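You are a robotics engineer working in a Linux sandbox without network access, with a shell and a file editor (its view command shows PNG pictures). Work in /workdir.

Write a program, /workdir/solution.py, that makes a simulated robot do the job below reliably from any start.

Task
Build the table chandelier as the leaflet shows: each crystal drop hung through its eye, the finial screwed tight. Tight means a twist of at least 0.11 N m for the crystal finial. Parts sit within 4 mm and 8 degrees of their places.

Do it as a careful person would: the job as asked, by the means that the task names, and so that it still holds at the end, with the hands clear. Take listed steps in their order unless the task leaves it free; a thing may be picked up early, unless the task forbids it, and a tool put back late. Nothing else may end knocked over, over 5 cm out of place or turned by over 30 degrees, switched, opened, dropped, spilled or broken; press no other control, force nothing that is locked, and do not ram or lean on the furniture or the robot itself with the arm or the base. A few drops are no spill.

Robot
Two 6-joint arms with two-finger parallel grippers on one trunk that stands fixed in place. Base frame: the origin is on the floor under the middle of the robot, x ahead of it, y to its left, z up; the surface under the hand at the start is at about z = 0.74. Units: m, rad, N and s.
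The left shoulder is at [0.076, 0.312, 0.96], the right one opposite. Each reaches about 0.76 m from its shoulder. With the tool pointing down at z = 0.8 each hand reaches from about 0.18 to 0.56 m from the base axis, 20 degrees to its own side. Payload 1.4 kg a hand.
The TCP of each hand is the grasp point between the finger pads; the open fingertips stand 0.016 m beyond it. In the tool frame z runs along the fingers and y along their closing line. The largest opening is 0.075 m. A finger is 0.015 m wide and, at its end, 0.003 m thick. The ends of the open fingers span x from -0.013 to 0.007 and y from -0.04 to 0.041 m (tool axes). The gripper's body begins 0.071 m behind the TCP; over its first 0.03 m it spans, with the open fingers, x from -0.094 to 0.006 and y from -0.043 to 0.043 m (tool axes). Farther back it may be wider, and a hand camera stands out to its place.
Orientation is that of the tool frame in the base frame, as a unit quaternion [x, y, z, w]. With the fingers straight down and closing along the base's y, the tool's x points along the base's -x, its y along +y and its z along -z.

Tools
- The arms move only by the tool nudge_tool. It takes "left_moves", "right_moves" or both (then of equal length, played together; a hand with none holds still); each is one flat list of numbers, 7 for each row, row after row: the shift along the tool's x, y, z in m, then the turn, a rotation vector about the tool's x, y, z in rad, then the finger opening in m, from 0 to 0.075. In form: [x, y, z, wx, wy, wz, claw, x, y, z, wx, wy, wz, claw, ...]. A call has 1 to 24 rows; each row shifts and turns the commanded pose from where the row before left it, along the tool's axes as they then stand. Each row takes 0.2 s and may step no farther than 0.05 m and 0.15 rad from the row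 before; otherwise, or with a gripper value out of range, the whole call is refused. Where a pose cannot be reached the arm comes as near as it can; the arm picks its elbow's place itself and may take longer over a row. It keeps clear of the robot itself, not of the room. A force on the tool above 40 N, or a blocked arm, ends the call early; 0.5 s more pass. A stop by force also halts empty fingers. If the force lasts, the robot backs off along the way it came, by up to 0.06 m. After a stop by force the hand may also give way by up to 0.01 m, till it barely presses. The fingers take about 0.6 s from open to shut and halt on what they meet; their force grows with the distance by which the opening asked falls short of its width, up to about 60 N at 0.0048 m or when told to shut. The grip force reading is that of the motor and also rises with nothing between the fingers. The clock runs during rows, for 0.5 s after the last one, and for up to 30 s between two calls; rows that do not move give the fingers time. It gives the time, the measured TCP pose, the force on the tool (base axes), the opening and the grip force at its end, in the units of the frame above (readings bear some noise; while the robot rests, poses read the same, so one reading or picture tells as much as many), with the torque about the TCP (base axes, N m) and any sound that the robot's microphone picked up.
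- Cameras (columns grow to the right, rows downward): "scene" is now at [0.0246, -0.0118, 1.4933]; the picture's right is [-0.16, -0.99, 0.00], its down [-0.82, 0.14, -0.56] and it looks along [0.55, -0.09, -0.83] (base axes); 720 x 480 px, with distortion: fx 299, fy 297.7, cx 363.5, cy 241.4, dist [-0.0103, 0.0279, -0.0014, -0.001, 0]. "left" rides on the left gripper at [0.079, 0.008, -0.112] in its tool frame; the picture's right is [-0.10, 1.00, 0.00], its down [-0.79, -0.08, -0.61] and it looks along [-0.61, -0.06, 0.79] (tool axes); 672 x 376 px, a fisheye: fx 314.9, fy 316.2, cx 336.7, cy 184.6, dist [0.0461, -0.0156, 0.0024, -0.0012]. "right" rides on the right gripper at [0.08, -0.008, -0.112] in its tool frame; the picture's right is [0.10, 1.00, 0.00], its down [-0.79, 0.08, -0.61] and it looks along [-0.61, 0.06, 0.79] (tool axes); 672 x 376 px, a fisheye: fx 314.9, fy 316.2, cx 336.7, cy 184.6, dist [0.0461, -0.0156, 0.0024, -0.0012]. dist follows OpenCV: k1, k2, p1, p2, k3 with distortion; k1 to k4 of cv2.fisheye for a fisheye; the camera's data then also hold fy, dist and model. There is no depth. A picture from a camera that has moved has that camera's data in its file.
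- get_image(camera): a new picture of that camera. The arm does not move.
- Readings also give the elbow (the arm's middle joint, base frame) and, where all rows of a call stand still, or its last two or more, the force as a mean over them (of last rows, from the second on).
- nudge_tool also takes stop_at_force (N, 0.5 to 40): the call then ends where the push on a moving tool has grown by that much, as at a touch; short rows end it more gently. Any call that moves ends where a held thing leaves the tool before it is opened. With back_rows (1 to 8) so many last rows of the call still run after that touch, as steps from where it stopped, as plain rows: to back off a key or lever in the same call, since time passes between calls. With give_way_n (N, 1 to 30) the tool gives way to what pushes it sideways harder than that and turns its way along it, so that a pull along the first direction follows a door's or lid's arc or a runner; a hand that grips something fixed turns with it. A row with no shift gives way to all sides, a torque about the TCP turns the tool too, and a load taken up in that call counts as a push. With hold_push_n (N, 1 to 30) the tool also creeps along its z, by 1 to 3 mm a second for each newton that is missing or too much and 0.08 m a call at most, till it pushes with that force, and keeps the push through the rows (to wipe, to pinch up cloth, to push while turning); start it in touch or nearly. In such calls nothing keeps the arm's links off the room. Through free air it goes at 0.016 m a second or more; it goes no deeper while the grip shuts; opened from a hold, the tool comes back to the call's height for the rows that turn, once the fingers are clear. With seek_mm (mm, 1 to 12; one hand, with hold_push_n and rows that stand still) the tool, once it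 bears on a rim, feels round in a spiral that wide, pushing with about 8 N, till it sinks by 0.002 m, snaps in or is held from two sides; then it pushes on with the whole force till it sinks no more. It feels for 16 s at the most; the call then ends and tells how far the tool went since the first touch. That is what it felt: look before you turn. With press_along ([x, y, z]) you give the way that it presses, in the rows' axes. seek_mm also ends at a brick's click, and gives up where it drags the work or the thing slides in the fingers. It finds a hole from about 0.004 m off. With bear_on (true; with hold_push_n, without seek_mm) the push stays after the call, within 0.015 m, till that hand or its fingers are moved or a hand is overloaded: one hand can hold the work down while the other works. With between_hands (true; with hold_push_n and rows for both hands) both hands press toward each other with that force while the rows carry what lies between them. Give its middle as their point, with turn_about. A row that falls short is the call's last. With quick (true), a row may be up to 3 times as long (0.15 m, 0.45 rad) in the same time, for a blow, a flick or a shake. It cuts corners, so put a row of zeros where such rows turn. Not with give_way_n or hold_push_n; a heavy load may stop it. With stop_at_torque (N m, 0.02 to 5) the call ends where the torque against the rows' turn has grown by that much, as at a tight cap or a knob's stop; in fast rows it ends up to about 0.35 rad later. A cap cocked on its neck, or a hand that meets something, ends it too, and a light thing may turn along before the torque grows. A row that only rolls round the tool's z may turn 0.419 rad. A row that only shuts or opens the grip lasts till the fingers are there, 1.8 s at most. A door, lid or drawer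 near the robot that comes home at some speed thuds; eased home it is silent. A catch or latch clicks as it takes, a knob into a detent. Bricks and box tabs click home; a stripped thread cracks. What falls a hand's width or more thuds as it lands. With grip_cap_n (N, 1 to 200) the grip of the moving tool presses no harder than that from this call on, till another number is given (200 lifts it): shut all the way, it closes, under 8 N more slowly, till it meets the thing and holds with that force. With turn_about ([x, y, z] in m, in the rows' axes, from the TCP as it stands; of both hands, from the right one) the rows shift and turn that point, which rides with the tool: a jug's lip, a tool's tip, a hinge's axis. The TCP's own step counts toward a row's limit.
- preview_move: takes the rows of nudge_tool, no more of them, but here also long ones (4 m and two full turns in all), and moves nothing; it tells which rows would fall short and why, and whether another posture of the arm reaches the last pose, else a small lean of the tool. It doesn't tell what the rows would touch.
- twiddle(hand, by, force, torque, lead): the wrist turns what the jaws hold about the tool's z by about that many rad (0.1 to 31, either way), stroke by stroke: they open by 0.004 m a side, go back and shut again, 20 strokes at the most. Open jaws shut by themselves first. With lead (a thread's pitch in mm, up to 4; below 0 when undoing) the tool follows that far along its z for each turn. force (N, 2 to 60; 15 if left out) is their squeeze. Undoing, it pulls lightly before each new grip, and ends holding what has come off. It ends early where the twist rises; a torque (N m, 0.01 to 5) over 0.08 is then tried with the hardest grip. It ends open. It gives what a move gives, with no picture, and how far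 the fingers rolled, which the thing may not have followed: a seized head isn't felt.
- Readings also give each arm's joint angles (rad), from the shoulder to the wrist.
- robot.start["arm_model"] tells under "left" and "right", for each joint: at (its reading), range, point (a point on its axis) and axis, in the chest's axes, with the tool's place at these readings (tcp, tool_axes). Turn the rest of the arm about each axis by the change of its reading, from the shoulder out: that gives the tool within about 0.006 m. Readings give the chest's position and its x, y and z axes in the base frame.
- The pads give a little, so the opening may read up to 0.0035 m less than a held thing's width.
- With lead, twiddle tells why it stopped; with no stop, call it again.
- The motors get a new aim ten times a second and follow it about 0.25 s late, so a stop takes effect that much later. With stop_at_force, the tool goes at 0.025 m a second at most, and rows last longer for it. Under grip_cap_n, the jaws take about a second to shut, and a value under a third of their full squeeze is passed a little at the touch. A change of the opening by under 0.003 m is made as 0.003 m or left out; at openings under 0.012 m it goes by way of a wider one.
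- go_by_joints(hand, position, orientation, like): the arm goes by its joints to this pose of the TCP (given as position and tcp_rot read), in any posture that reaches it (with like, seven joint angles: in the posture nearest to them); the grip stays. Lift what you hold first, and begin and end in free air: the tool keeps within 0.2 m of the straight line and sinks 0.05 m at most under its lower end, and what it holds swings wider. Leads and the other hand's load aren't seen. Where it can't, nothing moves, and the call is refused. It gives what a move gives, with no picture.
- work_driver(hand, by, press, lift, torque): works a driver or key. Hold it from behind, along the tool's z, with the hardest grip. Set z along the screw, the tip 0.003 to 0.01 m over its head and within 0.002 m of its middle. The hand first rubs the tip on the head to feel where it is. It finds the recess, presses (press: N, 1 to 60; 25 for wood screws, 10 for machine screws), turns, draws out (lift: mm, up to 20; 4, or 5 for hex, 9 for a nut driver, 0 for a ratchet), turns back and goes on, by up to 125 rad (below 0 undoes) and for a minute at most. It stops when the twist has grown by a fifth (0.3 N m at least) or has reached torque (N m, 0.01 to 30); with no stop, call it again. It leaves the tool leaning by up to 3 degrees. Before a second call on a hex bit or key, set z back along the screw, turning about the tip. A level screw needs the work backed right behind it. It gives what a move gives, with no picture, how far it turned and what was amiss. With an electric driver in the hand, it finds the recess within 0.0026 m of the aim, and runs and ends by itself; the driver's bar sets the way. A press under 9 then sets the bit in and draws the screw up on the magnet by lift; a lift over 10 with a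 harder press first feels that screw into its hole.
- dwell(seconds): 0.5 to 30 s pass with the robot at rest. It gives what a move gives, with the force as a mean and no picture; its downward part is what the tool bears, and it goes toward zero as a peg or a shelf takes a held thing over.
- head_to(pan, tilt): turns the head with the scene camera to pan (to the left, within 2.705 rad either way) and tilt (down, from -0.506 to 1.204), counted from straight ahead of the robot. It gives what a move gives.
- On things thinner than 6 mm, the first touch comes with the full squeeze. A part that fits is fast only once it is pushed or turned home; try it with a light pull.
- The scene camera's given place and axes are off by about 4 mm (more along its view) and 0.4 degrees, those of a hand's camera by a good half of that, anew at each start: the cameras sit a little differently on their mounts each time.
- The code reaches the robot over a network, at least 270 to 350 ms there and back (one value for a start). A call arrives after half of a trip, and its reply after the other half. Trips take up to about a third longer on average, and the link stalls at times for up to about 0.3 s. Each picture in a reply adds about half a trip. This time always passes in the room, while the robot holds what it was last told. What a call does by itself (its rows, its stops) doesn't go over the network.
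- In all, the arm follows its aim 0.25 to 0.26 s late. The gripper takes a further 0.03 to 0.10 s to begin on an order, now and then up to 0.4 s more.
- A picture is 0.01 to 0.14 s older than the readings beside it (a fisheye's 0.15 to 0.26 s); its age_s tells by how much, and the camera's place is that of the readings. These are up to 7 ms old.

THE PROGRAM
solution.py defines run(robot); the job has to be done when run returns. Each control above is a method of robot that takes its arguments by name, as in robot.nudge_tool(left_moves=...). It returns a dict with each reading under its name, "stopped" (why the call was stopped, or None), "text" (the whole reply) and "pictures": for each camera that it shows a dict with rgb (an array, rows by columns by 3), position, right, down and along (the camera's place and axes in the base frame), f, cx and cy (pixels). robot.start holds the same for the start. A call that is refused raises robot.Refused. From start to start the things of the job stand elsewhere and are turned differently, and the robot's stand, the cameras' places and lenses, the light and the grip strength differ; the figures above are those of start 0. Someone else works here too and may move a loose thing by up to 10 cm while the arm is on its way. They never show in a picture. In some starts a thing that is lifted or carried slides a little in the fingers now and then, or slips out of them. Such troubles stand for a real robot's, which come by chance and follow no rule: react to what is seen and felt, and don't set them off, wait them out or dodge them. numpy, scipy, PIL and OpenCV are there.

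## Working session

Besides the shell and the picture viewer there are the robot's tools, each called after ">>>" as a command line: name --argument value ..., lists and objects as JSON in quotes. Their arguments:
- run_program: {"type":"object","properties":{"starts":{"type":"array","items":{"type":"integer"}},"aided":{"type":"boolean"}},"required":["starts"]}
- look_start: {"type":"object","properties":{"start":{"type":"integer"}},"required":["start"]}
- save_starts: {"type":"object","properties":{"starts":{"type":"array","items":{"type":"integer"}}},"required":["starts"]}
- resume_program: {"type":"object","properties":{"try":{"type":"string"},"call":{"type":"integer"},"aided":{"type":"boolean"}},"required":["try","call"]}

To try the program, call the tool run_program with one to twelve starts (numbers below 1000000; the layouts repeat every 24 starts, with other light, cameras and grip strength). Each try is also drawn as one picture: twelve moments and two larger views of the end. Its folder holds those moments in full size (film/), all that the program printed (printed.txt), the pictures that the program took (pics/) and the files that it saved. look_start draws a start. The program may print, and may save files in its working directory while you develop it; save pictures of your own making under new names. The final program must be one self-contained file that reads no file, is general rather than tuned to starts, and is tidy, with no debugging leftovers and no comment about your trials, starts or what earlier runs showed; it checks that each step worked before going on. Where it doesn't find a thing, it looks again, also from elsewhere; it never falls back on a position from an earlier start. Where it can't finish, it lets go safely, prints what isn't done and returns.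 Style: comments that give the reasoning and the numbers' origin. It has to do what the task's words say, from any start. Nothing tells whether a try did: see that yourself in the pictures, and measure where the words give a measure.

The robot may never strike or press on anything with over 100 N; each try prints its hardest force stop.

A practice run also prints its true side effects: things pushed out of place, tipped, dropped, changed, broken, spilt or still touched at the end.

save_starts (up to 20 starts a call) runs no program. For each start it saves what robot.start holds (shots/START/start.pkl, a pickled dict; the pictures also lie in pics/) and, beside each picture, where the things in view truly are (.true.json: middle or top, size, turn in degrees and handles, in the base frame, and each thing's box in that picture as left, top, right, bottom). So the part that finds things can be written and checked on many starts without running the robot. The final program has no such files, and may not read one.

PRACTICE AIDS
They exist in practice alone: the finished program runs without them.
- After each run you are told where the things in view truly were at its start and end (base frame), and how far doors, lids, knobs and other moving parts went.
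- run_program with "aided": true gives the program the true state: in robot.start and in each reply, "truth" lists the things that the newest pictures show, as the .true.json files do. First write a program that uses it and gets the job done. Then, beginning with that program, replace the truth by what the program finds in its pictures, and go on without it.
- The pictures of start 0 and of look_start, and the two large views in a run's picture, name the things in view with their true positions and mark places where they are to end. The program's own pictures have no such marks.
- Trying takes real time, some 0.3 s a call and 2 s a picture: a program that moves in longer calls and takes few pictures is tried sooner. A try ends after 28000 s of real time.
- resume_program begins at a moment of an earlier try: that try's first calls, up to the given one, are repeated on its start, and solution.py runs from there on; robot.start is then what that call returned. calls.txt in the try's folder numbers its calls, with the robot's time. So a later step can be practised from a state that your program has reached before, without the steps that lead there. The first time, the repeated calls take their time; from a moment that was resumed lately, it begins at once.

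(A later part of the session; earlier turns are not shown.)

View /workdir/view/a.png

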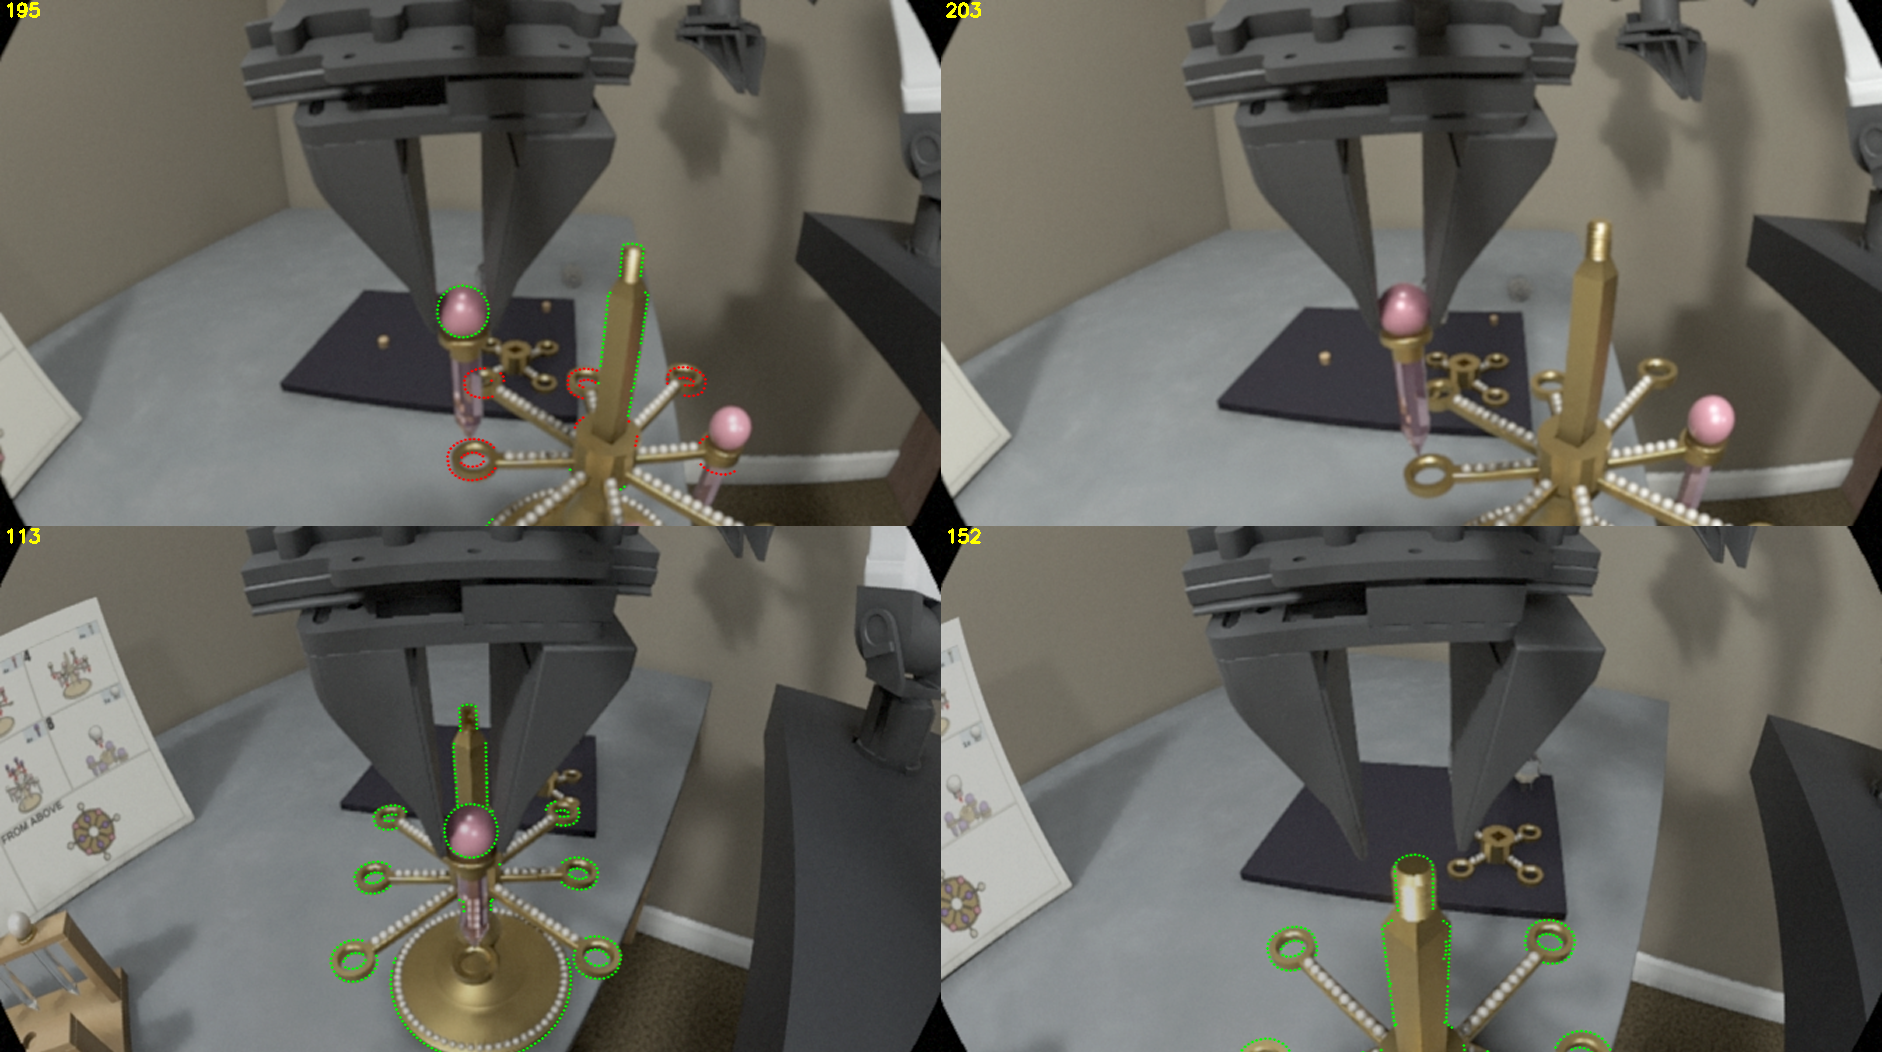

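```bash
cd /workdir && wc -l src/*.py dev/*.py dev/*.sh && cat src/10_geometry.py src/20_shapes.py
```

```text
   163 src/10_geometry.py
   164 src/20_shapes.py
   274 src/30_vision.py
   187 src/40_belief.py
   251 src/50_hand.py
   216 src/60_workshop.py
   268 src/70_job.py
    68 dev/base.py
    74 dev/c1.py
    44 dev/c2.py
    22 dev/c3.py
    14 dev/crop.py
    65 dev/debug.py
    43 dev/dims.py
    21 dev/e1.py
    31 dev/e2.py
    35 dev/e3.py
    60 dev/e4.py
    34 dev/exlib.py
    33 dev/fit.py
    12 dev/j1.py
    14 dev/j10.py
    18 dev/j11.py
    20 dev/j2.py
    28 dev/j3.py
    17 dev/j4.py
    21 dev/j5.py
    13 dev/j6.py
    25 dev/j7.py
    12 dev/j8.py
    22 dev/j9.py
    51 dev/k1.py
    14 dev/k10.py
    16 dev/k11.py
    14 dev/k12.py
    17 dev/k13.py
    10 dev/k14.py
    15 dev/k15.py
    16 dev/k2.py
     8 dev/k3.py
    58 dev/k4.py
    14 dev/k5.py
     5 dev/k6.py
    38 dev/k7.py
    42 dev/k8.py
    38 dev/k9.py
    47 dev/lib.py
    23 dev/mont.py
     7 dev/sub.py
    18 dev/t1.py
    13 dev/tile.py
    26 dev/v.py
    11 dev/x1.py
    25 dev/x2.py
    22 dev/x3.py
    22 dev/x4.py
     5 dev/build.sh
     3 dev/lg.sh
  2847 total
from itertools import product

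import cv2
import numpy as np
from scipy.spatial import ConvexHull
from scipy.spatial.transform import Rotation

MM = 0.001
DEG = np.pi / 180
X, Y, Z = np.eye(3)


# ---------------------------------------------------------------------------
# Geometry. A pose is a 4 x 4 matrix; a small change of pose is six numbers,
# the shift and then the turn about the pose's own origin, in the base's axes.
# ---------------------------------------------------------------------------

def norm(v):
    return np.linalg.norm(v, axis=-1)


def unit(v):
    v = np.asarray(v, float)
    return v / np.maximum(norm(v), 1e-12)[..., None]


def turn(vector):
    return cv2.Rodrigues(np.array(vector, float))[0]


def turn_of(R):
    return Rotation.from_matrix(R).as_rotvec()


def turn_between(a, b):
    """The shortest turn that takes the direction a to the direction b."""
    axis = np.cross(a, b)
    return turn(unit(axis) * np.arctan2(norm(axis), np.dot(a, b)))


def pose(place=(0, 0, 0), R=np.eye(3)):
    T = np.eye(4)
    T[:3, :3], T[:3, 3] = R, place
    return T


def standing(place, yaw=0.0):
    return pose(place, turn(yaw * Z))


def inverse(T):
    return pose(-T[:3, :3].T @ T[:3, 3], T[:3, :3].T)


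def carry(T, points):
    return np.asarray(points) @ T[:3, :3].T + T[:3, 3]


def shifted(T, by):
    return pose(T[:3, 3] + by, T[:3, :3])


def changed(T, change):
    return pose(T[:3, 3] + change[:3], turn(change[3:]) @ T[:3, :3])


def change_between(start, end):
    return np.r_[end[:3, 3] - start[:3, 3], turn_of(end[:3, :3] @ start[:3, :3].T)]


def yaw_of(T):
    return np.arctan2(T[1, 0] - T[0, 1], T[0, 0] + T[1, 1])


def tilt_of(T):
    return np.arccos(np.clip(T[2, 2], -1, 1))


def wrap(angle, period=2 * np.pi):
    return (angle + period / 2) % period - period / 2


def radial(angles):
    angles = np.asarray(angles, float)
    return np.stack([np.cos(angles), np.sin(angles), 0 * angles], -1)


FINGERS_DOWN = np.diag([-1.0, 1.0, -1.0])


def attitude(yaw, pitch):
    """Tool axes with the camera looking toward `yaw` and the fingers leaning
    forward from straight down by `pitch`; the closing line stays level."""
    return turn(yaw * Z) @ turn(-pitch * Y) @ FINGERS_DOWN


def heading_of(T):
    """The yaw and pitch of a tool pose, as `attitude` takes them."""
    yaw = np.arctan2(-T[0, 1], T[1, 1])
    return yaw, np.arctan2(T[:3, 2] @ radial(yaw), -T[2, 2])


class Linkage:
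    """One arm's kinematics in closed form: a turn about the vertical, three
    parallel pitch joints, and a yaw and a roll joint that meet in the wrist.
    A link is a complex number, height + i * reach, at zero joint readings."""

    JOINTS = [0, 1, 3, 4, 5, 6]     # the third of the seven readings is no joint

    def __init__(self, model, chest):
        self.mirrored = model["axis"][0][2] < 0
        at = self.angles(model["at"])
        points = np.array(model["point"])[self.JOINTS] + chest
        roll_axis = unit(model["axis"][6])
        wrist = points[5] + roll_axis * ((points[4] - points[5]) @ roll_axis)
        self.limits = np.sort([self.angles(end) for end in np.transpose(model["range"])], axis=0).T
        self.base = np.r_[points[0, :2], points[1, 2]]
        spans = np.diff([self.base, *points[1:4], wrist], axis=0)
        pitches = np.r_[0, np.cumsum(at[1:4])]
        self.links = (spans[:, 2] + 1j * (spans @ radial(at[0]))) * np.exp(-1j * pitches)
        self.tcp = np.array(model["tool_axes"]) @ (model["tcp"] + chest - wrist)

    def angles(self, readings):
        """The left arm counts three of its joints the other way round."""
        q = np.array(readings, float)[self.JOINTS]
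        return np.array([-q[0], *q[1:4], np.pi - q[4], -q[5]]) if self.mirrored else q

    def forward(self, q):
        """The tool's pose, and a point on and the direction of each joint's axis."""
        ends = np.cumsum(self.links * np.exp(1j * np.r_[0, np.cumsum(q[1:4])]))
        ends = self.base + np.outer(ends.imag, radial(q[0])) + np.outer(ends.real, Z)
        pitched = turn(q[0] * Z) @ turn((q[1:4].sum() - np.pi) * Y)
        R = pitched @ turn((np.pi / 2 - q[4]) * X) @ turn(-q[5] * Z) @ FINGERS_DOWN
        axes = np.array([Z, *[pitched[:, 1]] * 3, -pitched[:, 0], R[:, 2]])
        return pose(ends[3] + R @ self.tcp, R), np.vstack([self.base, ends, ends[3]]), axes

    def solve(self, T):
        """Joint angles for a tool pose (elbow up), and how much room they leave,
        in rad, to the joints' limits and to a stretched arm; below 0 if none."""
        wrist = T[:3, 3] - T[:3, :3] @ self.tcp - self.base
        swing = np.arctan2(wrist[1], wrist[0])
        R = turn(-swing * Z) @ T[:3, :3] @ FINGERS_DOWN
        pitch = np.pi + np.arctan2(R[0, 2], R[2, 2])
        offset, upper, fore, last = self.links
        span = wrist[2] + 1j * np.hypot(*wrist[:2]) - offset - last * np.exp(1j * pitch)
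        cosine = (abs(span) ** 2 - abs(upper) ** 2 - abs(fore) ** 2) / (2 * abs(upper * fore))
        bend = np.arccos(np.clip(cosine, -1, 1))
        elbow = bend - np.angle(fore / upper)
        shoulder = np.angle(span / (upper + fore * np.exp(1j * elbow)))
        q = np.array([swing, shoulder, elbow, pitch - shoulder - elbow,
                      np.pi / 2 + np.arcsin(np.clip(R[1, 2], -1, 1)), -np.arctan2(R[1, 0], R[1, 1])])
        stretch = bend - 0.3 - max(cosine - 1, 0)
        return q, min(stretch, (q - self.limits[:, 0]).min(), (self.limits[:, 1] - q).min())

    def weight_torques(self, q):
        """The arm's weight about each joint in N m, from masses usual for an arm
        of this size. Only its course matters: its effect is calibrated."""
        T, points, axes = self.forward(q)
        places = np.array([points[1:3].mean(0), points[2:4].mean(0), points[4], carry(T, [-0.04, 0, -0.08])])
        weights = 9.81 * np.array([1.3, 1.0, 0.75, 0.6])
        carried = np.arange(6)[:, None] <= [1, 2, 3, 5]
        levers = np.einsum("jk,jmk->jm", np.cross(axes, Z), places - points[:, None])
        return (levers * carried) @ weights


# ---------------------------------------------------------------------------
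# The things, each made of convex parts. The sizes are those of the kit and the
# gripper, measured in pictures; lists of sizes are in millimetres.
# ---------------------------------------------------------------------------

TABLE = 0.74
MAT_TOP = TABLE + 10 * MM

COLLAR_TOP = 92.5 * MM      # of the foot: the large star rests here
STEM_SIDE = 9.7 * MM
STEM_SHOULDER = 172 * MM    # where the square stem begins to taper to its thread
THREAD_START, STEM_TOP, THREAD_RADIUS = 178 * MM, 188.2 * MM, 3.4 * MM
HUB_HEIGHT, HUB_RADIUS = 18 * MM, 12.7 * MM
EYE_TOP, EYE_RADIUS, EYE_HOLE = 3.7 * MM, 10.3 * MM, 5.5 * MM
SPACER_HEIGHT, SPACER_RADIUS = 50 * MM, 14.5 * MM
BEAD_RADIUS = 8.7 * MM
BEAD_RISE = 11 * MM         # a drop's bead has its middle this high above what it hangs in
DROP_REACH = {"pink": 62.5 * MM, "clear": 78.5 * MM, "purple": 46 * MM}     # bead's middle to tip
FINIAL_RADIUS = 13 * MM
SLEEVE_RADIUS, SLEEVE_END = 7.5 * MM, 23 * MM       # the end as counted from the ball's middle
RACK_ROWS = {"purple": -75 * MM, "pink": 0.0, "clear": 75 * MM}
RACK_HOLES = np.array([-66, -22, 22, 66]) * MM
LEAFLET_LEAN = 32 * DEG
RACK_TIPS = 20 * MM         # the drops' tips hang this high above the table


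class Part:
    """A convex piece. `stuff` tells how its outline shows in a picture, `form`
    which simple solid stands in for it when clearances are reckoned, and
    `trust` how exactly its size is known (0: it only hides other parts)."""

    def __init__(self, stuff, form, points, at=np.eye(4), trust=1.0, hole=0.0):
        self.stuff, self.form, self.at, self.trust, self.hole = stuff, form, at, trust, hole
        self.points = np.array(points, float)
        low, high = self.points.min(0), self.points.max(0)
        self.middle, self.half = (low + high) / 2, (high - low) / 2

    def moved(self, T):
        return Part(self.stuff, self.form, self.points, T @ self.at, self.trust, self.hole)

    def distance(self, points):
        """From points, given in the thing's frame, to this part."""
        local = np.abs(carry(inverse(self.at), points) - self.middle)
        if self.form == "ball":
            return norm(local) - self.half[2]
        if self.form == "round":
            beyond = np.c_[norm(local[:, :2]), local[:, 2]] - self.half[1:]
        else:
            beyond = local - self.half
        return norm(np.maximum(beyond, 0)) + np.minimum(beyond.max(1), 0)


def lathe(stuff, profile, place=(0, 0, 0), sides=32, form="round", **more):
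    """A round part from its (radius, height) pairs in metres."""
    ring = radial(np.arange(sides) * 2 * np.pi / sides)
    return Part(stuff, form, np.vstack([r * ring + z * Z for r, z in profile]), pose(place), **more)


def ball(stuff, radius, place=(0, 0, 0), **more):
    profile = [(radius * np.sin(a), radius * np.cos(a)) for a in np.linspace(0, np.pi, 17)]
    return lathe(stuff, profile, place, form="ball", **more)


def block(stuff, xs, ys, zs, at=np.eye(4), **more):
    return Part(stuff, "box", [(x, y, z) for x in xs for y in ys for z in zs], at, **more)


def mm(*values):
    return np.array(values, float) * MM


def foot_parts(yaw_known=True):
    side = np.array([-STEM_SIDE, STEM_SIDE]) / 2
    parts = [lathe("gold", mm((59.7, 0), (59.7, 5), (57, 8)), sides=64, trust=0.5),
             lathe("white", mm((56, 8), (56, 11)), trust=0),
             lathe("gold", mm((51, 9), (26, 15), (11.2, 23.5)), trust=0),
             lathe("gold", mm((11.2, 23.5), (7.5, 37.3))),
             lathe("gold", mm((7.5, 37.3), (13.2, 52.8), (7.6, 67.8))),
             lathe("gold", mm((7.6, 67.8), (7.5, 81.6))),
             lathe("gold", [mm(7.5, 81.6), mm(13.5, 88.6), (13.7 * MM, COLLAR_TOP)]),
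             lathe("gold", [(STEM_SIDE / 2, STEM_SHOULDER), (THREAD_RADIUS, THREAD_START)], trust=0),
             lathe("gold", [(THREAD_RADIUS, THREAD_START), (THREAD_RADIUS, STEM_TOP)])]
    joints = np.linspace(COLLAR_TOP, STEM_SHOULDER, 5)      # in lengths, so that they sort by depth
    return parts + [block("gold", side, side, zs, trust=float(yaw_known)) for zs in zip(joints, joints[1:])]


def star_parts(eyes):
    parts = [lathe("gold", [(HUB_RADIUS, 0), (HUB_RADIUS, HUB_HEIGHT)])]
    for eye in eyes:
        parts.append(lathe("gold", [(EYE_RADIUS, 0), (EYE_RADIUS, EYE_TOP)], eye, hole=EYE_HOLE))
        parts.append(block("gold", (HUB_RADIUS, norm(eye) - EYE_RADIUS), mm(-2.5, 2.5), mm(0, 7),
                           standing((0, 0, 0), np.arctan2(eye[1], eye[0])), trust=0))
    return parts


def drop_parts(colour, with_prism=False):
    """A drop about the middle of its bead. Its glass shows too faintly to be
    followed among other things, so it counts only when the drop is by itself."""
    reach = DROP_REACH[colour]
    return [ball({"clear": "white"}.get(colour, colour), BEAD_RADIUS),
            lathe("gold", [(8.8 * MM, -BEAD_RISE), (8.8 * MM, 2.5 * MM - BEAD_RISE)], trust=0),
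            lathe("glass", [(4.5 * MM, -BEAD_RISE - 2 * MM), (5.5 * MM, 13 * MM - reach), (0, -reach)],
                  trust=float(with_prism))]


def rack_place(colour, hole):
    return np.array([RACK_ROWS[colour], RACK_HOLES[hole], RACK_TIPS + DROP_REACH[colour]])


def rack_parts():
    parts = [block("wood", mm(-100, 100), mm(-100, 100), mm(0, 10), trust=0.3)]
    for colour, x in RACK_ROWS.items():
        top, xs = rack_place(colour, 0)[2] - BEAD_RISE, x + mm(-11, 11)
        parts.append(block("wood", xs, mm(-100, 100), (top - 6 * MM, top), trust=0.3))
        parts += [block("wood", xs, ys, (10 * MM, top - 6 * MM), trust=0.3) for ys in mm((-100, -92), (92, 100))]
    return parts


def mat_parts():
    return [block("dark", mm(-130, 130), mm(-100, 100), (0, MAT_TOP - TABLE))]


def leaflet_parts():
    """An A3 sheet that leans back from its lower edge."""
    return [block("white", mm(0, 2), mm(-210, 210), mm(0, 297), pose(R=turn(LEAFLET_LEAN * Y)))]


def spacer_parts():
    return [lathe("glass", [(10 * MM, 0), (SPACER_RADIUS, 12 * MM), (SPACER_RADIUS, 38 * MM), (10 * MM, SPACER_HEIGHT)])]


def finial_parts():
    """About the middle of its ball."""
    return [ball("glass", FINIAL_RADIUS),
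            lathe("steel", [(SLEEVE_RADIUS, -SLEEVE_END), (SLEEVE_RADIUS, -11 * MM)])]


# A finger is a wedge, straight on the camera's side (x = 7) and slanted on the far
# side. Each row: z, the far edge's x, and how far the inner and the outer face lie
# beyond the opening.
FINGER = mm((15.1, -5.5, 0.14, 2.6), (-11.5, -27.7, 0.8, 7.3), (-48.7, -63.2, 3.75, 22.8), (-71, -94, 4, 24))


def gripper_parts(opening, side):
    """In the tool's frame; the left gripper (side 1) is the right one mirrored."""
    parts = [block("dark", mm(-94, 8), mm(-46, 46), mm(-92, -71), trust=0),
             block("dark", mm(-78, -10), mm(-34, 34), mm(-200, -92), trust=0),
             block("dark", mm(-25, 10), side * (opening / 2 + mm(24, -35)), mm(-78, -64), trust=0)]
    for sign in (-1, 1):
        for k in range(3):
            corners = [(x, sign * (opening / 2 + y), z) for z, far, *ys in FINGER[k:k + 2] for x in (far, 7 * MM) for y in ys]
            parts.append(Part("dark", "box", corners, trust=float(k < 2)))
    return parts


CAMERA_PARTS = [block("dark", mm(64, 106), mm(-22, 22), mm(-142, -99), trust=0),
                block("dark", mm(-10, 70), mm(-12, 12), mm(-136, -112), trust=0)]

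QUARTERS = radial(np.arange(4) * np.pi / 2)
EYES = {"pink": 54 * MM * QUARTERS @ turn(45 * DEG * Z).T,      # in their star's frame, whose
        "clear": 76 * MM * QUARTERS,                            # axes are those of its square hole
        "purple": 38 * MM * QUARTERS}
```

```bash
cd /workdir && cat src/30_vision.py src/40_belief.py
```

```text
# ---------------------------------------------------------------------------
# Seeing: a thing's outline is drawn from its parts, looked for in the picture
# over a grid of poses, and then fitted to the picture's edges.
# ---------------------------------------------------------------------------

# The colour measure that falls across the outline of each stuff, going outward.
# Outlines of other stuffs are sought as any edge of colour or brightness.
ANY, YELLOW, MAGENTA = range(3)
SHOWS_IN = {"gold": YELLOW, "wood": YELLOW, "pink": MAGENTA, "purple": MAGENTA}


def sample(image, pixels):
    """Interpolated values at an (n, m, 2) array of pixels; 0 outside the image."""
    return cv2.remap(image, pixels.astype(np.float32), None, cv2.INTER_LINEAR)


class Picture:
    def __init__(self, data, camera=None):
        self.focal = np.array([data["f"], data["fy"]])
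        self.centre = np.array([data["cx"], data["cy"]])
        self.dist, self.fisheye = data["dist"], data["model"] == "fisheye"
        self.camera = camera if camera is not None else pose(
            data["position"], Rotation.from_matrix(np.c_[data["right"], data["down"], data["along"]]).as_matrix())
        self.rgb = data["rgb"].astype(np.float32)
        red, green, blue = cv2.split(self.rgb)
        # Colour measures are taken relative to the brightness, so that shade and
        # gleam change them little; the 70 keeps dark places from counting too much.
        light = ((red + green + blue) / 3 + 70) * 0.75
        self.measures = {ANY: 0.6 * np.log(self.rgb + 25),
                         YELLOW: ((red + green) / 2 - blue) / light,
                         MAGENTA: 1.5 * ((red + blue) / 2 - green) / light}
        self.clear = np.zeros(red.shape, np.uint8)      # 1 where the gripper hides nothing
        self.clear[4:-4, 4:-4] = 1
        self.fields = {}

    @property
    def eye(self):
        return self.camera[:3, 3]

    def project(self, points):
        x, y, z = np.moveaxis((points - self.eye) @ self.camera[:3, :3], -1, 0)
        k = self.dist
        if self.fisheye:
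            r = np.hypot(x, y) + 1e-9
            a = np.arctan2(r, z)
            s = a * a
            gain = a * (1 + s * (k[0] + s * (k[1] + s * (k[2] + s * k[3])))) / r
            x, y = x * gain, y * gain
        else:
            x, y = np.clip([x, y] / np.maximum(z, 1e-3), -2, 2)
            s = x * x + y * y
            gain = 1 + s * (k[0] + s * (k[1] + s * k[4]))
            x, y = (x * gain + 2 * k[2] * x * y + k[3] * (s + 2 * x * x),
                    y * gain + 2 * k[3] * x * y + k[2] * (s + 2 * y * y))
        return np.stack([x, y], -1) * self.focal + self.centre

    def across(self, points, outward):
        """Pixels of outline points, the outward direction there, and pixels per metre along it."""
        pixels = self.project(points)
        step = (self.project(points + 1e-4 * outward) - pixels) / 1e-4
        return pixels, unit(step), norm(step)

    def look_up(self, image, pixels):
        column, row = np.moveaxis(np.rint(pixels).astype(np.intp), -1, 0)
        return image[np.clip(row, 0, image.shape[0] - 1), np.clip(column, 0, image.shape[1] - 1)]

    def hide(self, parts, T, margin=3):
        cover = np.zeros_like(self.clear)
        for part in parts:
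            paint(cover, [self.project(silhouette(part, T, self)[0])], 1)
        self.clear[cv2.dilate(cover, np.ones((2 * margin + 1,) * 2, np.uint8)) > 0] = 0

    def field(self, measure, blur):
        """The edges' directions as complex numbers of size up to 1, so that a faint
        edge counts nearly as much as a strong one. Edges that may go either way
        have their angle doubled: clutter then adds up to nothing for them too."""
        if (measure, blur) not in self.fields:
            smooth = cv2.GaussianBlur(self.measures[measure], (0, 0), max(0.7, 0.6 * blur))
            slope = -(cv2.Sobel(smooth, -1, 1, 0) + 1j * cv2.Sobel(smooth, -1, 0, 1)) / 8
            if measure == ANY:
                field = (slope ** 2).sum(2) / ((np.abs(slope) ** 2).sum(2) + (0.02 / blur) ** 2)
            else:
                field = slope / np.hypot(np.abs(slope), 0.08 / blur)
            field = field * self.clear
            self.fields[measure, blur] = cv2.GaussianBlur(field.real, (0, 0), 0.4 * blur) \
                + 1j * cv2.GaussianBlur(field.imag, (0, 0), 0.4 * blur)
        return self.fields[measure, blur]


def paint(image, loops, value):
    cv2.fillPoly(image, [np.rint(8 * loop).astype(np.int32) for loop in loops if len(loop)], value, shift=3)


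def silhouette(part, T, picture, spacing=3.0):
    """Points round a part's outline, `spacing` pixels apart, and the outward directions."""
    points = carry(T @ part.at, part.points) - picture.eye
    middle = points.mean(0)
    flat = points @ turn_between(Z, middle)
    hull = cv2.convexHull((flat[:, :2] / np.maximum(flat[:, 2:], 1e-3)).astype(np.float32), returnPoints=False).ravel()
    loop = points[np.r_[hull, hull[0]]]
    along = np.r_[0, np.cumsum(norm(np.diff(unit(loop), axis=0)))]
    count = max(8, int(along[-1] * picture.focal[0] / spacing))
    where = np.interp((np.arange(count) + 0.5) * along[-1] / count, along, np.arange(len(loop)))
    first = np.minimum(where.astype(int), len(hull) - 1)
    side = loop[first + 1] - loop[first]
    points = loop[first] + (where - first)[:, None] * side
    outward = unit(np.cross(points, side))
    return points + picture.eye, outward * -np.sign(outward @ middle)[:, None]


def opening_outline(part, T, picture, spacing=3.0):
    """The same for what is seen through a ring: the near half of its hole's upper
    edge and the far half of its lower edge, as far as neither hides the other."""
    T = T @ part.at
    eye, height = carry(inverse(T), picture.eye), 2 * part.half[2] - 0.7 * MM      # the hole is chamfered
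    overlap = height * norm(eye[:2]) / max(eye[2], 1e-6) / (2 * part.hole)
    if overlap > 0.7:
        return np.empty((0, 3)), np.empty((0, 3))
    count = max(3, int(2 * np.arccos(overlap) * part.hole * picture.focal[0] / norm(eye) / spacing))
    arc = radial(np.arctan2(eye[1], eye[0]) + np.arccos(overlap) * np.linspace(-1, 1, count + 2)[1:-1])
    points = np.vstack([part.hole * arc + height * Z, -part.hole * arc])
    inward = unit(np.cross(points - eye, np.cross(Z, points)))
    inward *= -np.sign(np.sum(inward[:, :2] * points[:, :2], 1))[:, None]
    return carry(T, points), inward @ T[:3, :3].T


class Outline:
    """The stretches of a thing's outline that should show in a picture, in the
    thing's frame. All parts, with those of `others` (pairs of parts and pose),
    are painted from far to near; a stretch counts where nothing covers it and
    what lies behind it is of another colour."""

    def __init__(self, picture, parts, T, others=(), spacing=3.0):
        drawn = [(part, T, True) for part in parts]
        drawn += [(part, where, False) for more, where in others for part in more]
        # Along a ray, what is nearer the camera's height is nearer the camera.
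        ways = np.array([carry(where @ part.at, part.middle) for part, where, _ in drawn]) - picture.eye
        drawn = [drawn[k] for k in np.argsort(-np.abs(ways[:, 2]) - 0.1 * norm(ways))]
        layers, stuffs, found = np.zeros(picture.clear.shape, np.int16), [""], []
        for part, where, own in drawn:
            loops = [silhouette(part, where, picture, spacing)]
            if part.hole:
                loops.append(opening_outline(part, where, picture, spacing))
            if part.stuff != "glass" or own and part.trust:
                paint(layers, [picture.project(points) for points, _ in loops], len(stuffs))
            if own and part.trust:
                found += [np.c_[points, outward, np.tile([len(stuffs), SHOWS_IN.get(part.stuff, ANY), part.trust],
                                                         (len(points), 1))] for points, outward in loops]
            stuffs.append(str(SHOWS_IN.get(part.stuff, part.stuff)))
        found, stuffs = np.vstack(found), np.array(stuffs)
        layer = found[:, 6].astype(int)
        pixels, normals, _ = picture.across(found[:, :3], found[:, 3:6])
        inside, outside = (picture.look_up(layers, pixels + step * normals) for step in (-1.5, 2.0))
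        found = found[(inside <= layer) & (outside <= layer) & ((stuffs[outside] != stuffs[layer]) | (outside == layer))]
        self.points, self.outward = carry(inverse(T), found[:, :3]), found[:, 3:6] @ T[:3, :3]
        self.measure, self.trust = found[:, 7].astype(int), found[:, 8]

    def at(self, T):
        return carry(T, self.points), self.outward @ T[:3, :3].T

    def scores(self, picture, T, shifts, blur, most=120):
        """How well the picture's edges bear the outline out (1: fully) for each shift."""
        points, outward = self.at(T)
        chosen = np.unique(np.linspace(0, len(points) - 1, min(most, len(points))).astype(int))
        total = np.zeros(len(shifts))
        for measure in np.unique(self.measure[chosen]):
            some = chosen[self.measure[chosen] == measure]
            pixels, normals, _ = picture.across(points[some] + shifts[:, None], outward[some])
            direction = (normals[..., 0] - 1j * normals[..., 1]) ** (2 if measure == ANY else 1)
            total += (picture.look_up(picture.field(measure, blur), pixels) * direction).real.sum(1)
        return total / max(len(chosen), 1)

    def edges(self, picture, T, reach):
        """For each point: how many pixels outward the best edge within `reach` lies, its
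        strength, how the point's pixel goes with a change of pose, and whether it's in view."""
        points, outward = self.at(T)
        pixels, normals, scale = picture.across(points, outward)
        steps = np.arange(-reach - 1.5, reach + 1.6, 0.5)
        lines = pixels[:, None] + steps[:, None] * normals[:, None]
        falls = np.zeros((len(points), len(steps) - 4))
        for measure in np.unique(self.measure):
            values = sample(picture.measures[measure], lines[self.measure == measure])
            fall = values[:, :-4] - values[:, 4:]
            falls[self.measure == measure] = norm(fall) if measure == ANY else fall
        steps = steps[3:-3]
        before, here, after = falls[:, :-2], falls[:, 1:-1], falls[:, 2:]
        peaks = np.where((here >= before) & (here > after), here, 0)
        best = np.arange(len(points)), np.argmax(peaks * np.exp(-0.4 * (steps / reach) ** 2), 1)
        fine = 0.25 * (before - after)[best] / np.minimum((before - 2 * here + after)[best], -1e-6)
        offsets = steps[best[1]] + np.clip(fine, -0.25, 0.25)
        in_view = picture.look_up(picture.clear, pixels) > 0
        slopes = scale[:, None] * np.c_[outward, np.cross(points - T[:3, 3], outward)]
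        return offsets, np.maximum(peaks[best], 0), slopes, in_view


class Fit:
    """The pose that best agrees with the picture's edges and with what was known
    before (`expected`, with covariance `doubt`), begun from `start`.
    `share` is the part of the outline in view that has an edge within a pixel."""

    def __init__(self, picture, parts, expected, doubt, start=None, others=(), reaches=(4, 2.5, 1.5, 1.5)):
        self.pose, self.doubt = expected if start is None else start, doubt
        self.share = self.count = 0
        # A seventh unknown: blur makes all of an outline look up to half a pixel fatter or thinner.
        known = np.zeros((7, 7))
        known[:6, :6], known[6, 6] = np.linalg.inv(doubt), 1 / 0.4 ** 2
        for round_, reach in enumerate(reaches):
            if round_ < 2:
                self.outline = Outline(picture, parts, self.pose, others)
            if len(self.outline.points) < 6:
                return
            offsets, strength, slopes, in_view = self.outline.edges(picture, self.pose, reach)
            slopes = np.c_[slopes, np.ones(len(slopes))]
            sure = in_view * self.outline.trust * np.clip(strength / 0.15, 0, 1) ** 2
            # An edge is good to a third of a pixel; neighbours err alike, so that all
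            # together count as no more than some thirty independent ones.
            sure = sure / 0.33 ** 2 / max(3, sure.sum() / 30)
            off = np.r_[change_between(expected, self.pose), 0]
            change = np.zeros(7)
            for width in np.geomspace(reach, 0.35 * reach, 4):
                weights = sure / (1 + ((offsets - slopes @ change) / width) ** 2) ** 2
                normal = known + slopes.T @ (weights[:, None] * slopes)
                change = np.linalg.solve(normal, slopes.T @ (weights * offsets) - known @ off)
            self.pose, self.doubt = changed(self.pose, change[:6]), np.linalg.inv(normal)[:6, :6]
        agreed = in_view & (strength > 0.05) & (np.abs(offsets - slopes @ change) < 1)
        self.count, self.share = agreed.sum(), agreed.sum() / max(in_view.sum(), 1)


def grid(reach, step):
    """Level shifts, `step` apart, within `reach` (one number, or one for x and one for y)."""
    xs, ys = (step * np.arange(-int(r / step), int(r / step) + 1) for r in np.broadcast_to(reach, 2))
    return np.stack(np.meshgrid(xs, ys, [0.0]), -1).reshape(-1, 3)


def search(picture, parts, poses, shifts, step, keep=1, apart=0.02):
    """The best of all `poses` moved by all `shifts` (which lie `step` apart), as a list
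    of up to `keep` pairs of score and pose, no two nearer than `apart`."""
    blur = max(1.0, round(1.4 * step * picture.focal[0] / norm(poses[0][:3, 3] - picture.eye)) / 2)
    scores = np.array([Outline(picture, parts, T).scores(picture, T, shifts, blur) for T in poses])
    which, scores, best = scores.argmax(0), scores.max(0), []
    while len(best) < keep and scores.max() > 0:
        k = scores.argmax()
        best.append((scores[k], shifted(poses[which[k]], shifts[k])))
        scores[norm(shifts - shifts[k]) < apart] = 0
    return best


def locate(picture, parts, expected, doubt, others=()):
    """Fit a thing that is known roughly. Where the doubt spans more pixels than
    a fit pulls in, it is first searched for across the view, at several
    distances and turns, and the best three finds are fitted."""
    way = expected[:3, 3] - picture.eye
    axes = turn_between(Z, way)
    sideways, upways, depth = np.sqrt(np.diag(axes.T @ doubt[:3, :3] @ axes))
    step = 2.5 * norm(way) / picture.focal[0]
    size = max(norm(carry(part.at, part.middle)[:2]) for part in parts)
    swing = np.sqrt(doubt[5, 5]) * size
    if max(sideways, upways, swing) < step / 2:
        return Fit(picture, parts, expected, doubt, others=others)
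    depths = grid([min(1.5 * depth, 0.03), 0], 0.05 * norm(way))[:, 0]
    yaws = grid([2.5 * swing, 0], 1.5 * step)[:, 0] / max(size, step)
    shifts = grid(np.minimum(3.5 * np.array([sideways, upways]), 0.06), step) @ axes.T
    finds = [find for d in depths for yaw in yaws for find in
             search(picture, parts, [changed(expected, np.r_[d * unit(way), yaw * Z])], shifts, step)]
    finds = sorted(finds, key=lambda find: -find[0])[:3] or [(0, expected)]
    return max((Fit(picture, parts, expected, doubt, start, others, (6, 4, 2.5, 1.5, 1.5)) for _, start in finds),
               key=lambda fit: fit.count * fit.share)


def spread(shift, turn_):
    """A covariance from the standard deviations of a shift (mm) and a turn (degrees)."""
    return np.diag(np.r_[np.broadcast_to(shift, 3) * MM, np.broadcast_to(turn_, 3) * DEG] ** 2)


# ---------------------------------------------------------------------------
# Knowing where things are. The arms' readings are off by millimetres and
# degrees, so one Kalman filter estimates each arm's errors together with the
# things' poses, and every picture improves both.
# ---------------------------------------------------------------------------

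class Belief:
    def __init__(self):
        self.values, self.doubt = np.zeros(0), np.zeros((0, 0))

    def add(self, deviations, values=0.0):
        """New unknowns with these standard deviations; returns their indices."""
        known, count = len(self.values), len(deviations)
        self.values = np.r_[self.values, np.broadcast_to(values, count)]
        self.doubt = np.pad(self.doubt, (0, count))
        self.doubt[known:, known:] = np.diag(np.square(deviations))
        return np.arange(known, known + count)

    def fade(self, indices, kept, doubt):
        """Keep only a share of these unknowns, and add new doubt about them."""
        self.values[indices] *= kept
        self.doubt[indices] *= kept
        self.doubt[:, indices] *= kept
        self.doubt[np.ix_(indices, indices)] += doubt

    def measure(self, slopes, surprise, deviation):
        """Take in that `slopes @ values` was found `surprise` larger than believed."""
        shared = self.doubt @ slopes
        gain = shared / (slopes @ shared + deviation ** 2)
        self.values += gain * surprise
        self.doubt -= np.outer(gain, shared)


class ArmModel:
    """Where an arm's tool and camera truly are at given readings. A joint's true
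    angle is its reading, plus an offset, plus sag under the arm's weight, less
    its backlash in the direction it last went, plus a remainder that is only
    valid near the present posture."""

    DRIFT = 0.0015      # rad: the size of that remainder
    STEP = 0.0006       # rad: readings come in steps of 0.1 degrees

    def __init__(self, name, start, belief):
        self.name, self.belief = name, belief
        self.linkage = Linkage(start["arm_model"][name], np.array(start["chest position"]))
        self.side = 1 if name == "left" else -1
        # The camera's nominal place and axes on the gripper, from the robot's description.
        self.nominal_mount = pose(mm(79.5, 7.9 * self.side, -112), Rotation.from_euler(
            "ZYZ", [180 + 5.6 * self.side, 37.73, -90], degrees=True).as_matrix())
        self.offset = belief.add([0.02, 0.02, 0.02, 0.05, 0.04, 0.05])
        self.sag = belief.add([1e-5, 0.0015, 0.002, 0.008, 0.01, 1e-5], [0, 0.0008, 0.0008, 0.004, 0, 0])
        self.backlash = belief.add(np.full(6, 0.0008), [0.0017, 0.0015, 0.0005, 0.0007, 0.001, 0.0011])
        self.remainder = belief.add(np.full(6, self.DRIFT))
        self.mount_error = belief.add(np.r_[mm(2, 2, 3), np.full(3, 0.25 * DEG)])
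        self.base_error = belief.add(np.r_[mm(12, 6, 6), 0.005, 0.007, 1e-5])
        self.q = self.linkage.angles(start[name + "_joint angles"])
        self.last_way = np.zeros(6)     # -1 to 1: where each joint stands within its backlash

    def moved_to(self, q):
        self.last_way = self.way_after(self.last_way, q - self.q)
        kept = np.exp(-norm(q - self.q) / 0.6)
        self.belief.fade(self.remainder, kept, (1 - kept ** 2) * self.DRIFT ** 2 * np.eye(6))
        self.q = q

    @staticmethod
    def way_after(way, step):
        return np.clip(way + step / 0.003, -1, 1)

    def errors(self, q, way):
        v = self.belief.values
        return v[self.offset] + v[self.sag] * self.linkage.weight_torques(q) - v[self.backlash] * way + v[self.remainder]

    def solve(self, T):
        """True joint angles for a true tool pose, and the room that the readings then have."""
        q, room = self.linkage.solve(inverse(self.stand) @ T)
        read = q - self.belief.values[self.offset]
        return q, min(room, (read - self.linkage.limits[:, 0]).min(), (self.linkage.limits[:, 1] - read).min())

    def frames(self):
        T, points, axes = self.linkage.forward(self.q + self.errors(self.q, self.last_way))
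        stand = self.stand
        return stand @ T, carry(stand, points), axes @ stand[:3, :3].T

    @property
    def stand(self):
        """How the whole arm stands off its nominal place."""
        return changed(pose(self.linkage.base), self.belief.values[self.base_error]) @ pose(-self.linkage.base)

    @property
    def tool(self):
        return self.frames()[0]

    @property
    def mount(self):
        error = self.belief.values[self.mount_error]
        return self.nominal_mount @ pose(error[:3], turn(error[3:]))

    @property
    def camera(self):
        return self.tool @ self.mount

    def slopes(self, place, of_arm=True):
        """How a frame at `place` that rides on the camera changes with each unknown."""
        T, points, axes = self.frames()
        camera = T @ self.mount
        slopes, R = np.zeros((6, len(self.belief.values))), camera[:3, :3]
        slopes[:, self.mount_error] = np.block([[R, np.cross(R.T, place - camera[:3, 3]).T], [0 * R, R]])
        if of_arm:
            joints = np.c_[np.cross(axes, place - points), axes].T
            slopes[:, self.offset] = slopes[:, self.remainder] = joints
            slopes[:, self.sag] = joints * self.linkage.weight_torques(self.q)
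            slopes[:, self.backlash] = -joints * self.last_way
            slopes[:, self.base_error] = np.eye(6)
            slopes[:3, self.base_error[3:]] = np.cross(np.eye(3), place - points[0]).T
        return slopes


class Thing:
    """A rigid thing whose pose is among the belief's unknowns."""

    def __init__(self, name, parts, belief, symmetry=2 * np.pi):
        self.name, self.parts, self.belief = name, parts, belief
        self.symmetry = symmetry        # the turn after which it looks the same; 0 if it is round
        self.error = belief.add(np.ones(6))
        self.guess = None               # None while its place is unknown or it is in a hand
        self.base = None                # the thing that it rests on and moves with

    @property
    def pose(self):
        return changed(self.guess, self.belief.values[self.error])

    @property
    def place(self):
        return self.pose[:3, 3]

    def put(self, T, doubt, base=None):
        """Believe it to be at T; on a base it shares that one's doubt besides."""
        self.guess, self.base = T, base
        self.belief.fade(self.error, 0.0, doubt)
        if base is not None:
            link, known = self.follows(base), self.belief.doubt
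            shared = link @ known[base.error]
            known[self.error] += shared
            known[:, self.error] += shared.T
            known[np.ix_(self.error, self.error)] += shared[:, base.error] @ link.T

    def follows(self, base):
        """How its pose changes with that of a base that carries it."""
        return np.block([[np.eye(3), np.cross(np.eye(3), self.place - base.place).T], [np.zeros((3, 3)), np.eye(3)]])

    def shake(self, doubt, riders=()):
        """It may have been moved this much, and its riders with it."""
        things = [self, *riders]
        links = np.vstack([thing.follows(self) for thing in things])
        self.belief.fade(np.concatenate([thing.error for thing in things]), 1.0, links @ doubt @ links.T)


class Sighting:
    """What the belief expects of a thing in an arm's picture, and the way to
    take in what was found there."""

    def __init__(self, arm, thing):
        self.arm, self.thing = arm, thing
        self.expected = self.seen_pose()
        slopes = -arm.slopes(self.expected[:3, 3], of_arm=thing is not None)
        if thing is not None:
            slopes[:, thing.error] = np.eye(6)
        self.shared = arm.belief.doubt @ slopes.T
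        self.explained = slopes @ self.shared
        joints = slopes[:, arm.offset]
        self.doubt = self.explained + arm.STEP ** 2 * joints @ joints.T + spread(0.1, 0.03)

    def seen_pose(self):
        """With no thing, the sighting is of the arm's own fingers."""
        return self.arm.tool if self.thing is None else self.thing.pose

    def take_in(self, fit):
        belief, weight = self.arm.belief, np.linalg.inv(self.doubt)
        gain = self.shared @ weight
        aim = changed(self.expected, self.explained @ weight @ change_between(self.expected, fit.pose))
        aim = inverse(self.arm.camera) @ aim
        for _ in range(3):      # the first corrections are too large for one linear step
            belief.values += gain @ change_between(self.seen_pose(), self.arm.camera @ aim)
        belief.doubt -= gain @ (self.doubt - fit.doubt) @ gain.T
        belief.doubt = (belief.doubt + belief.doubt.T) / 2
```

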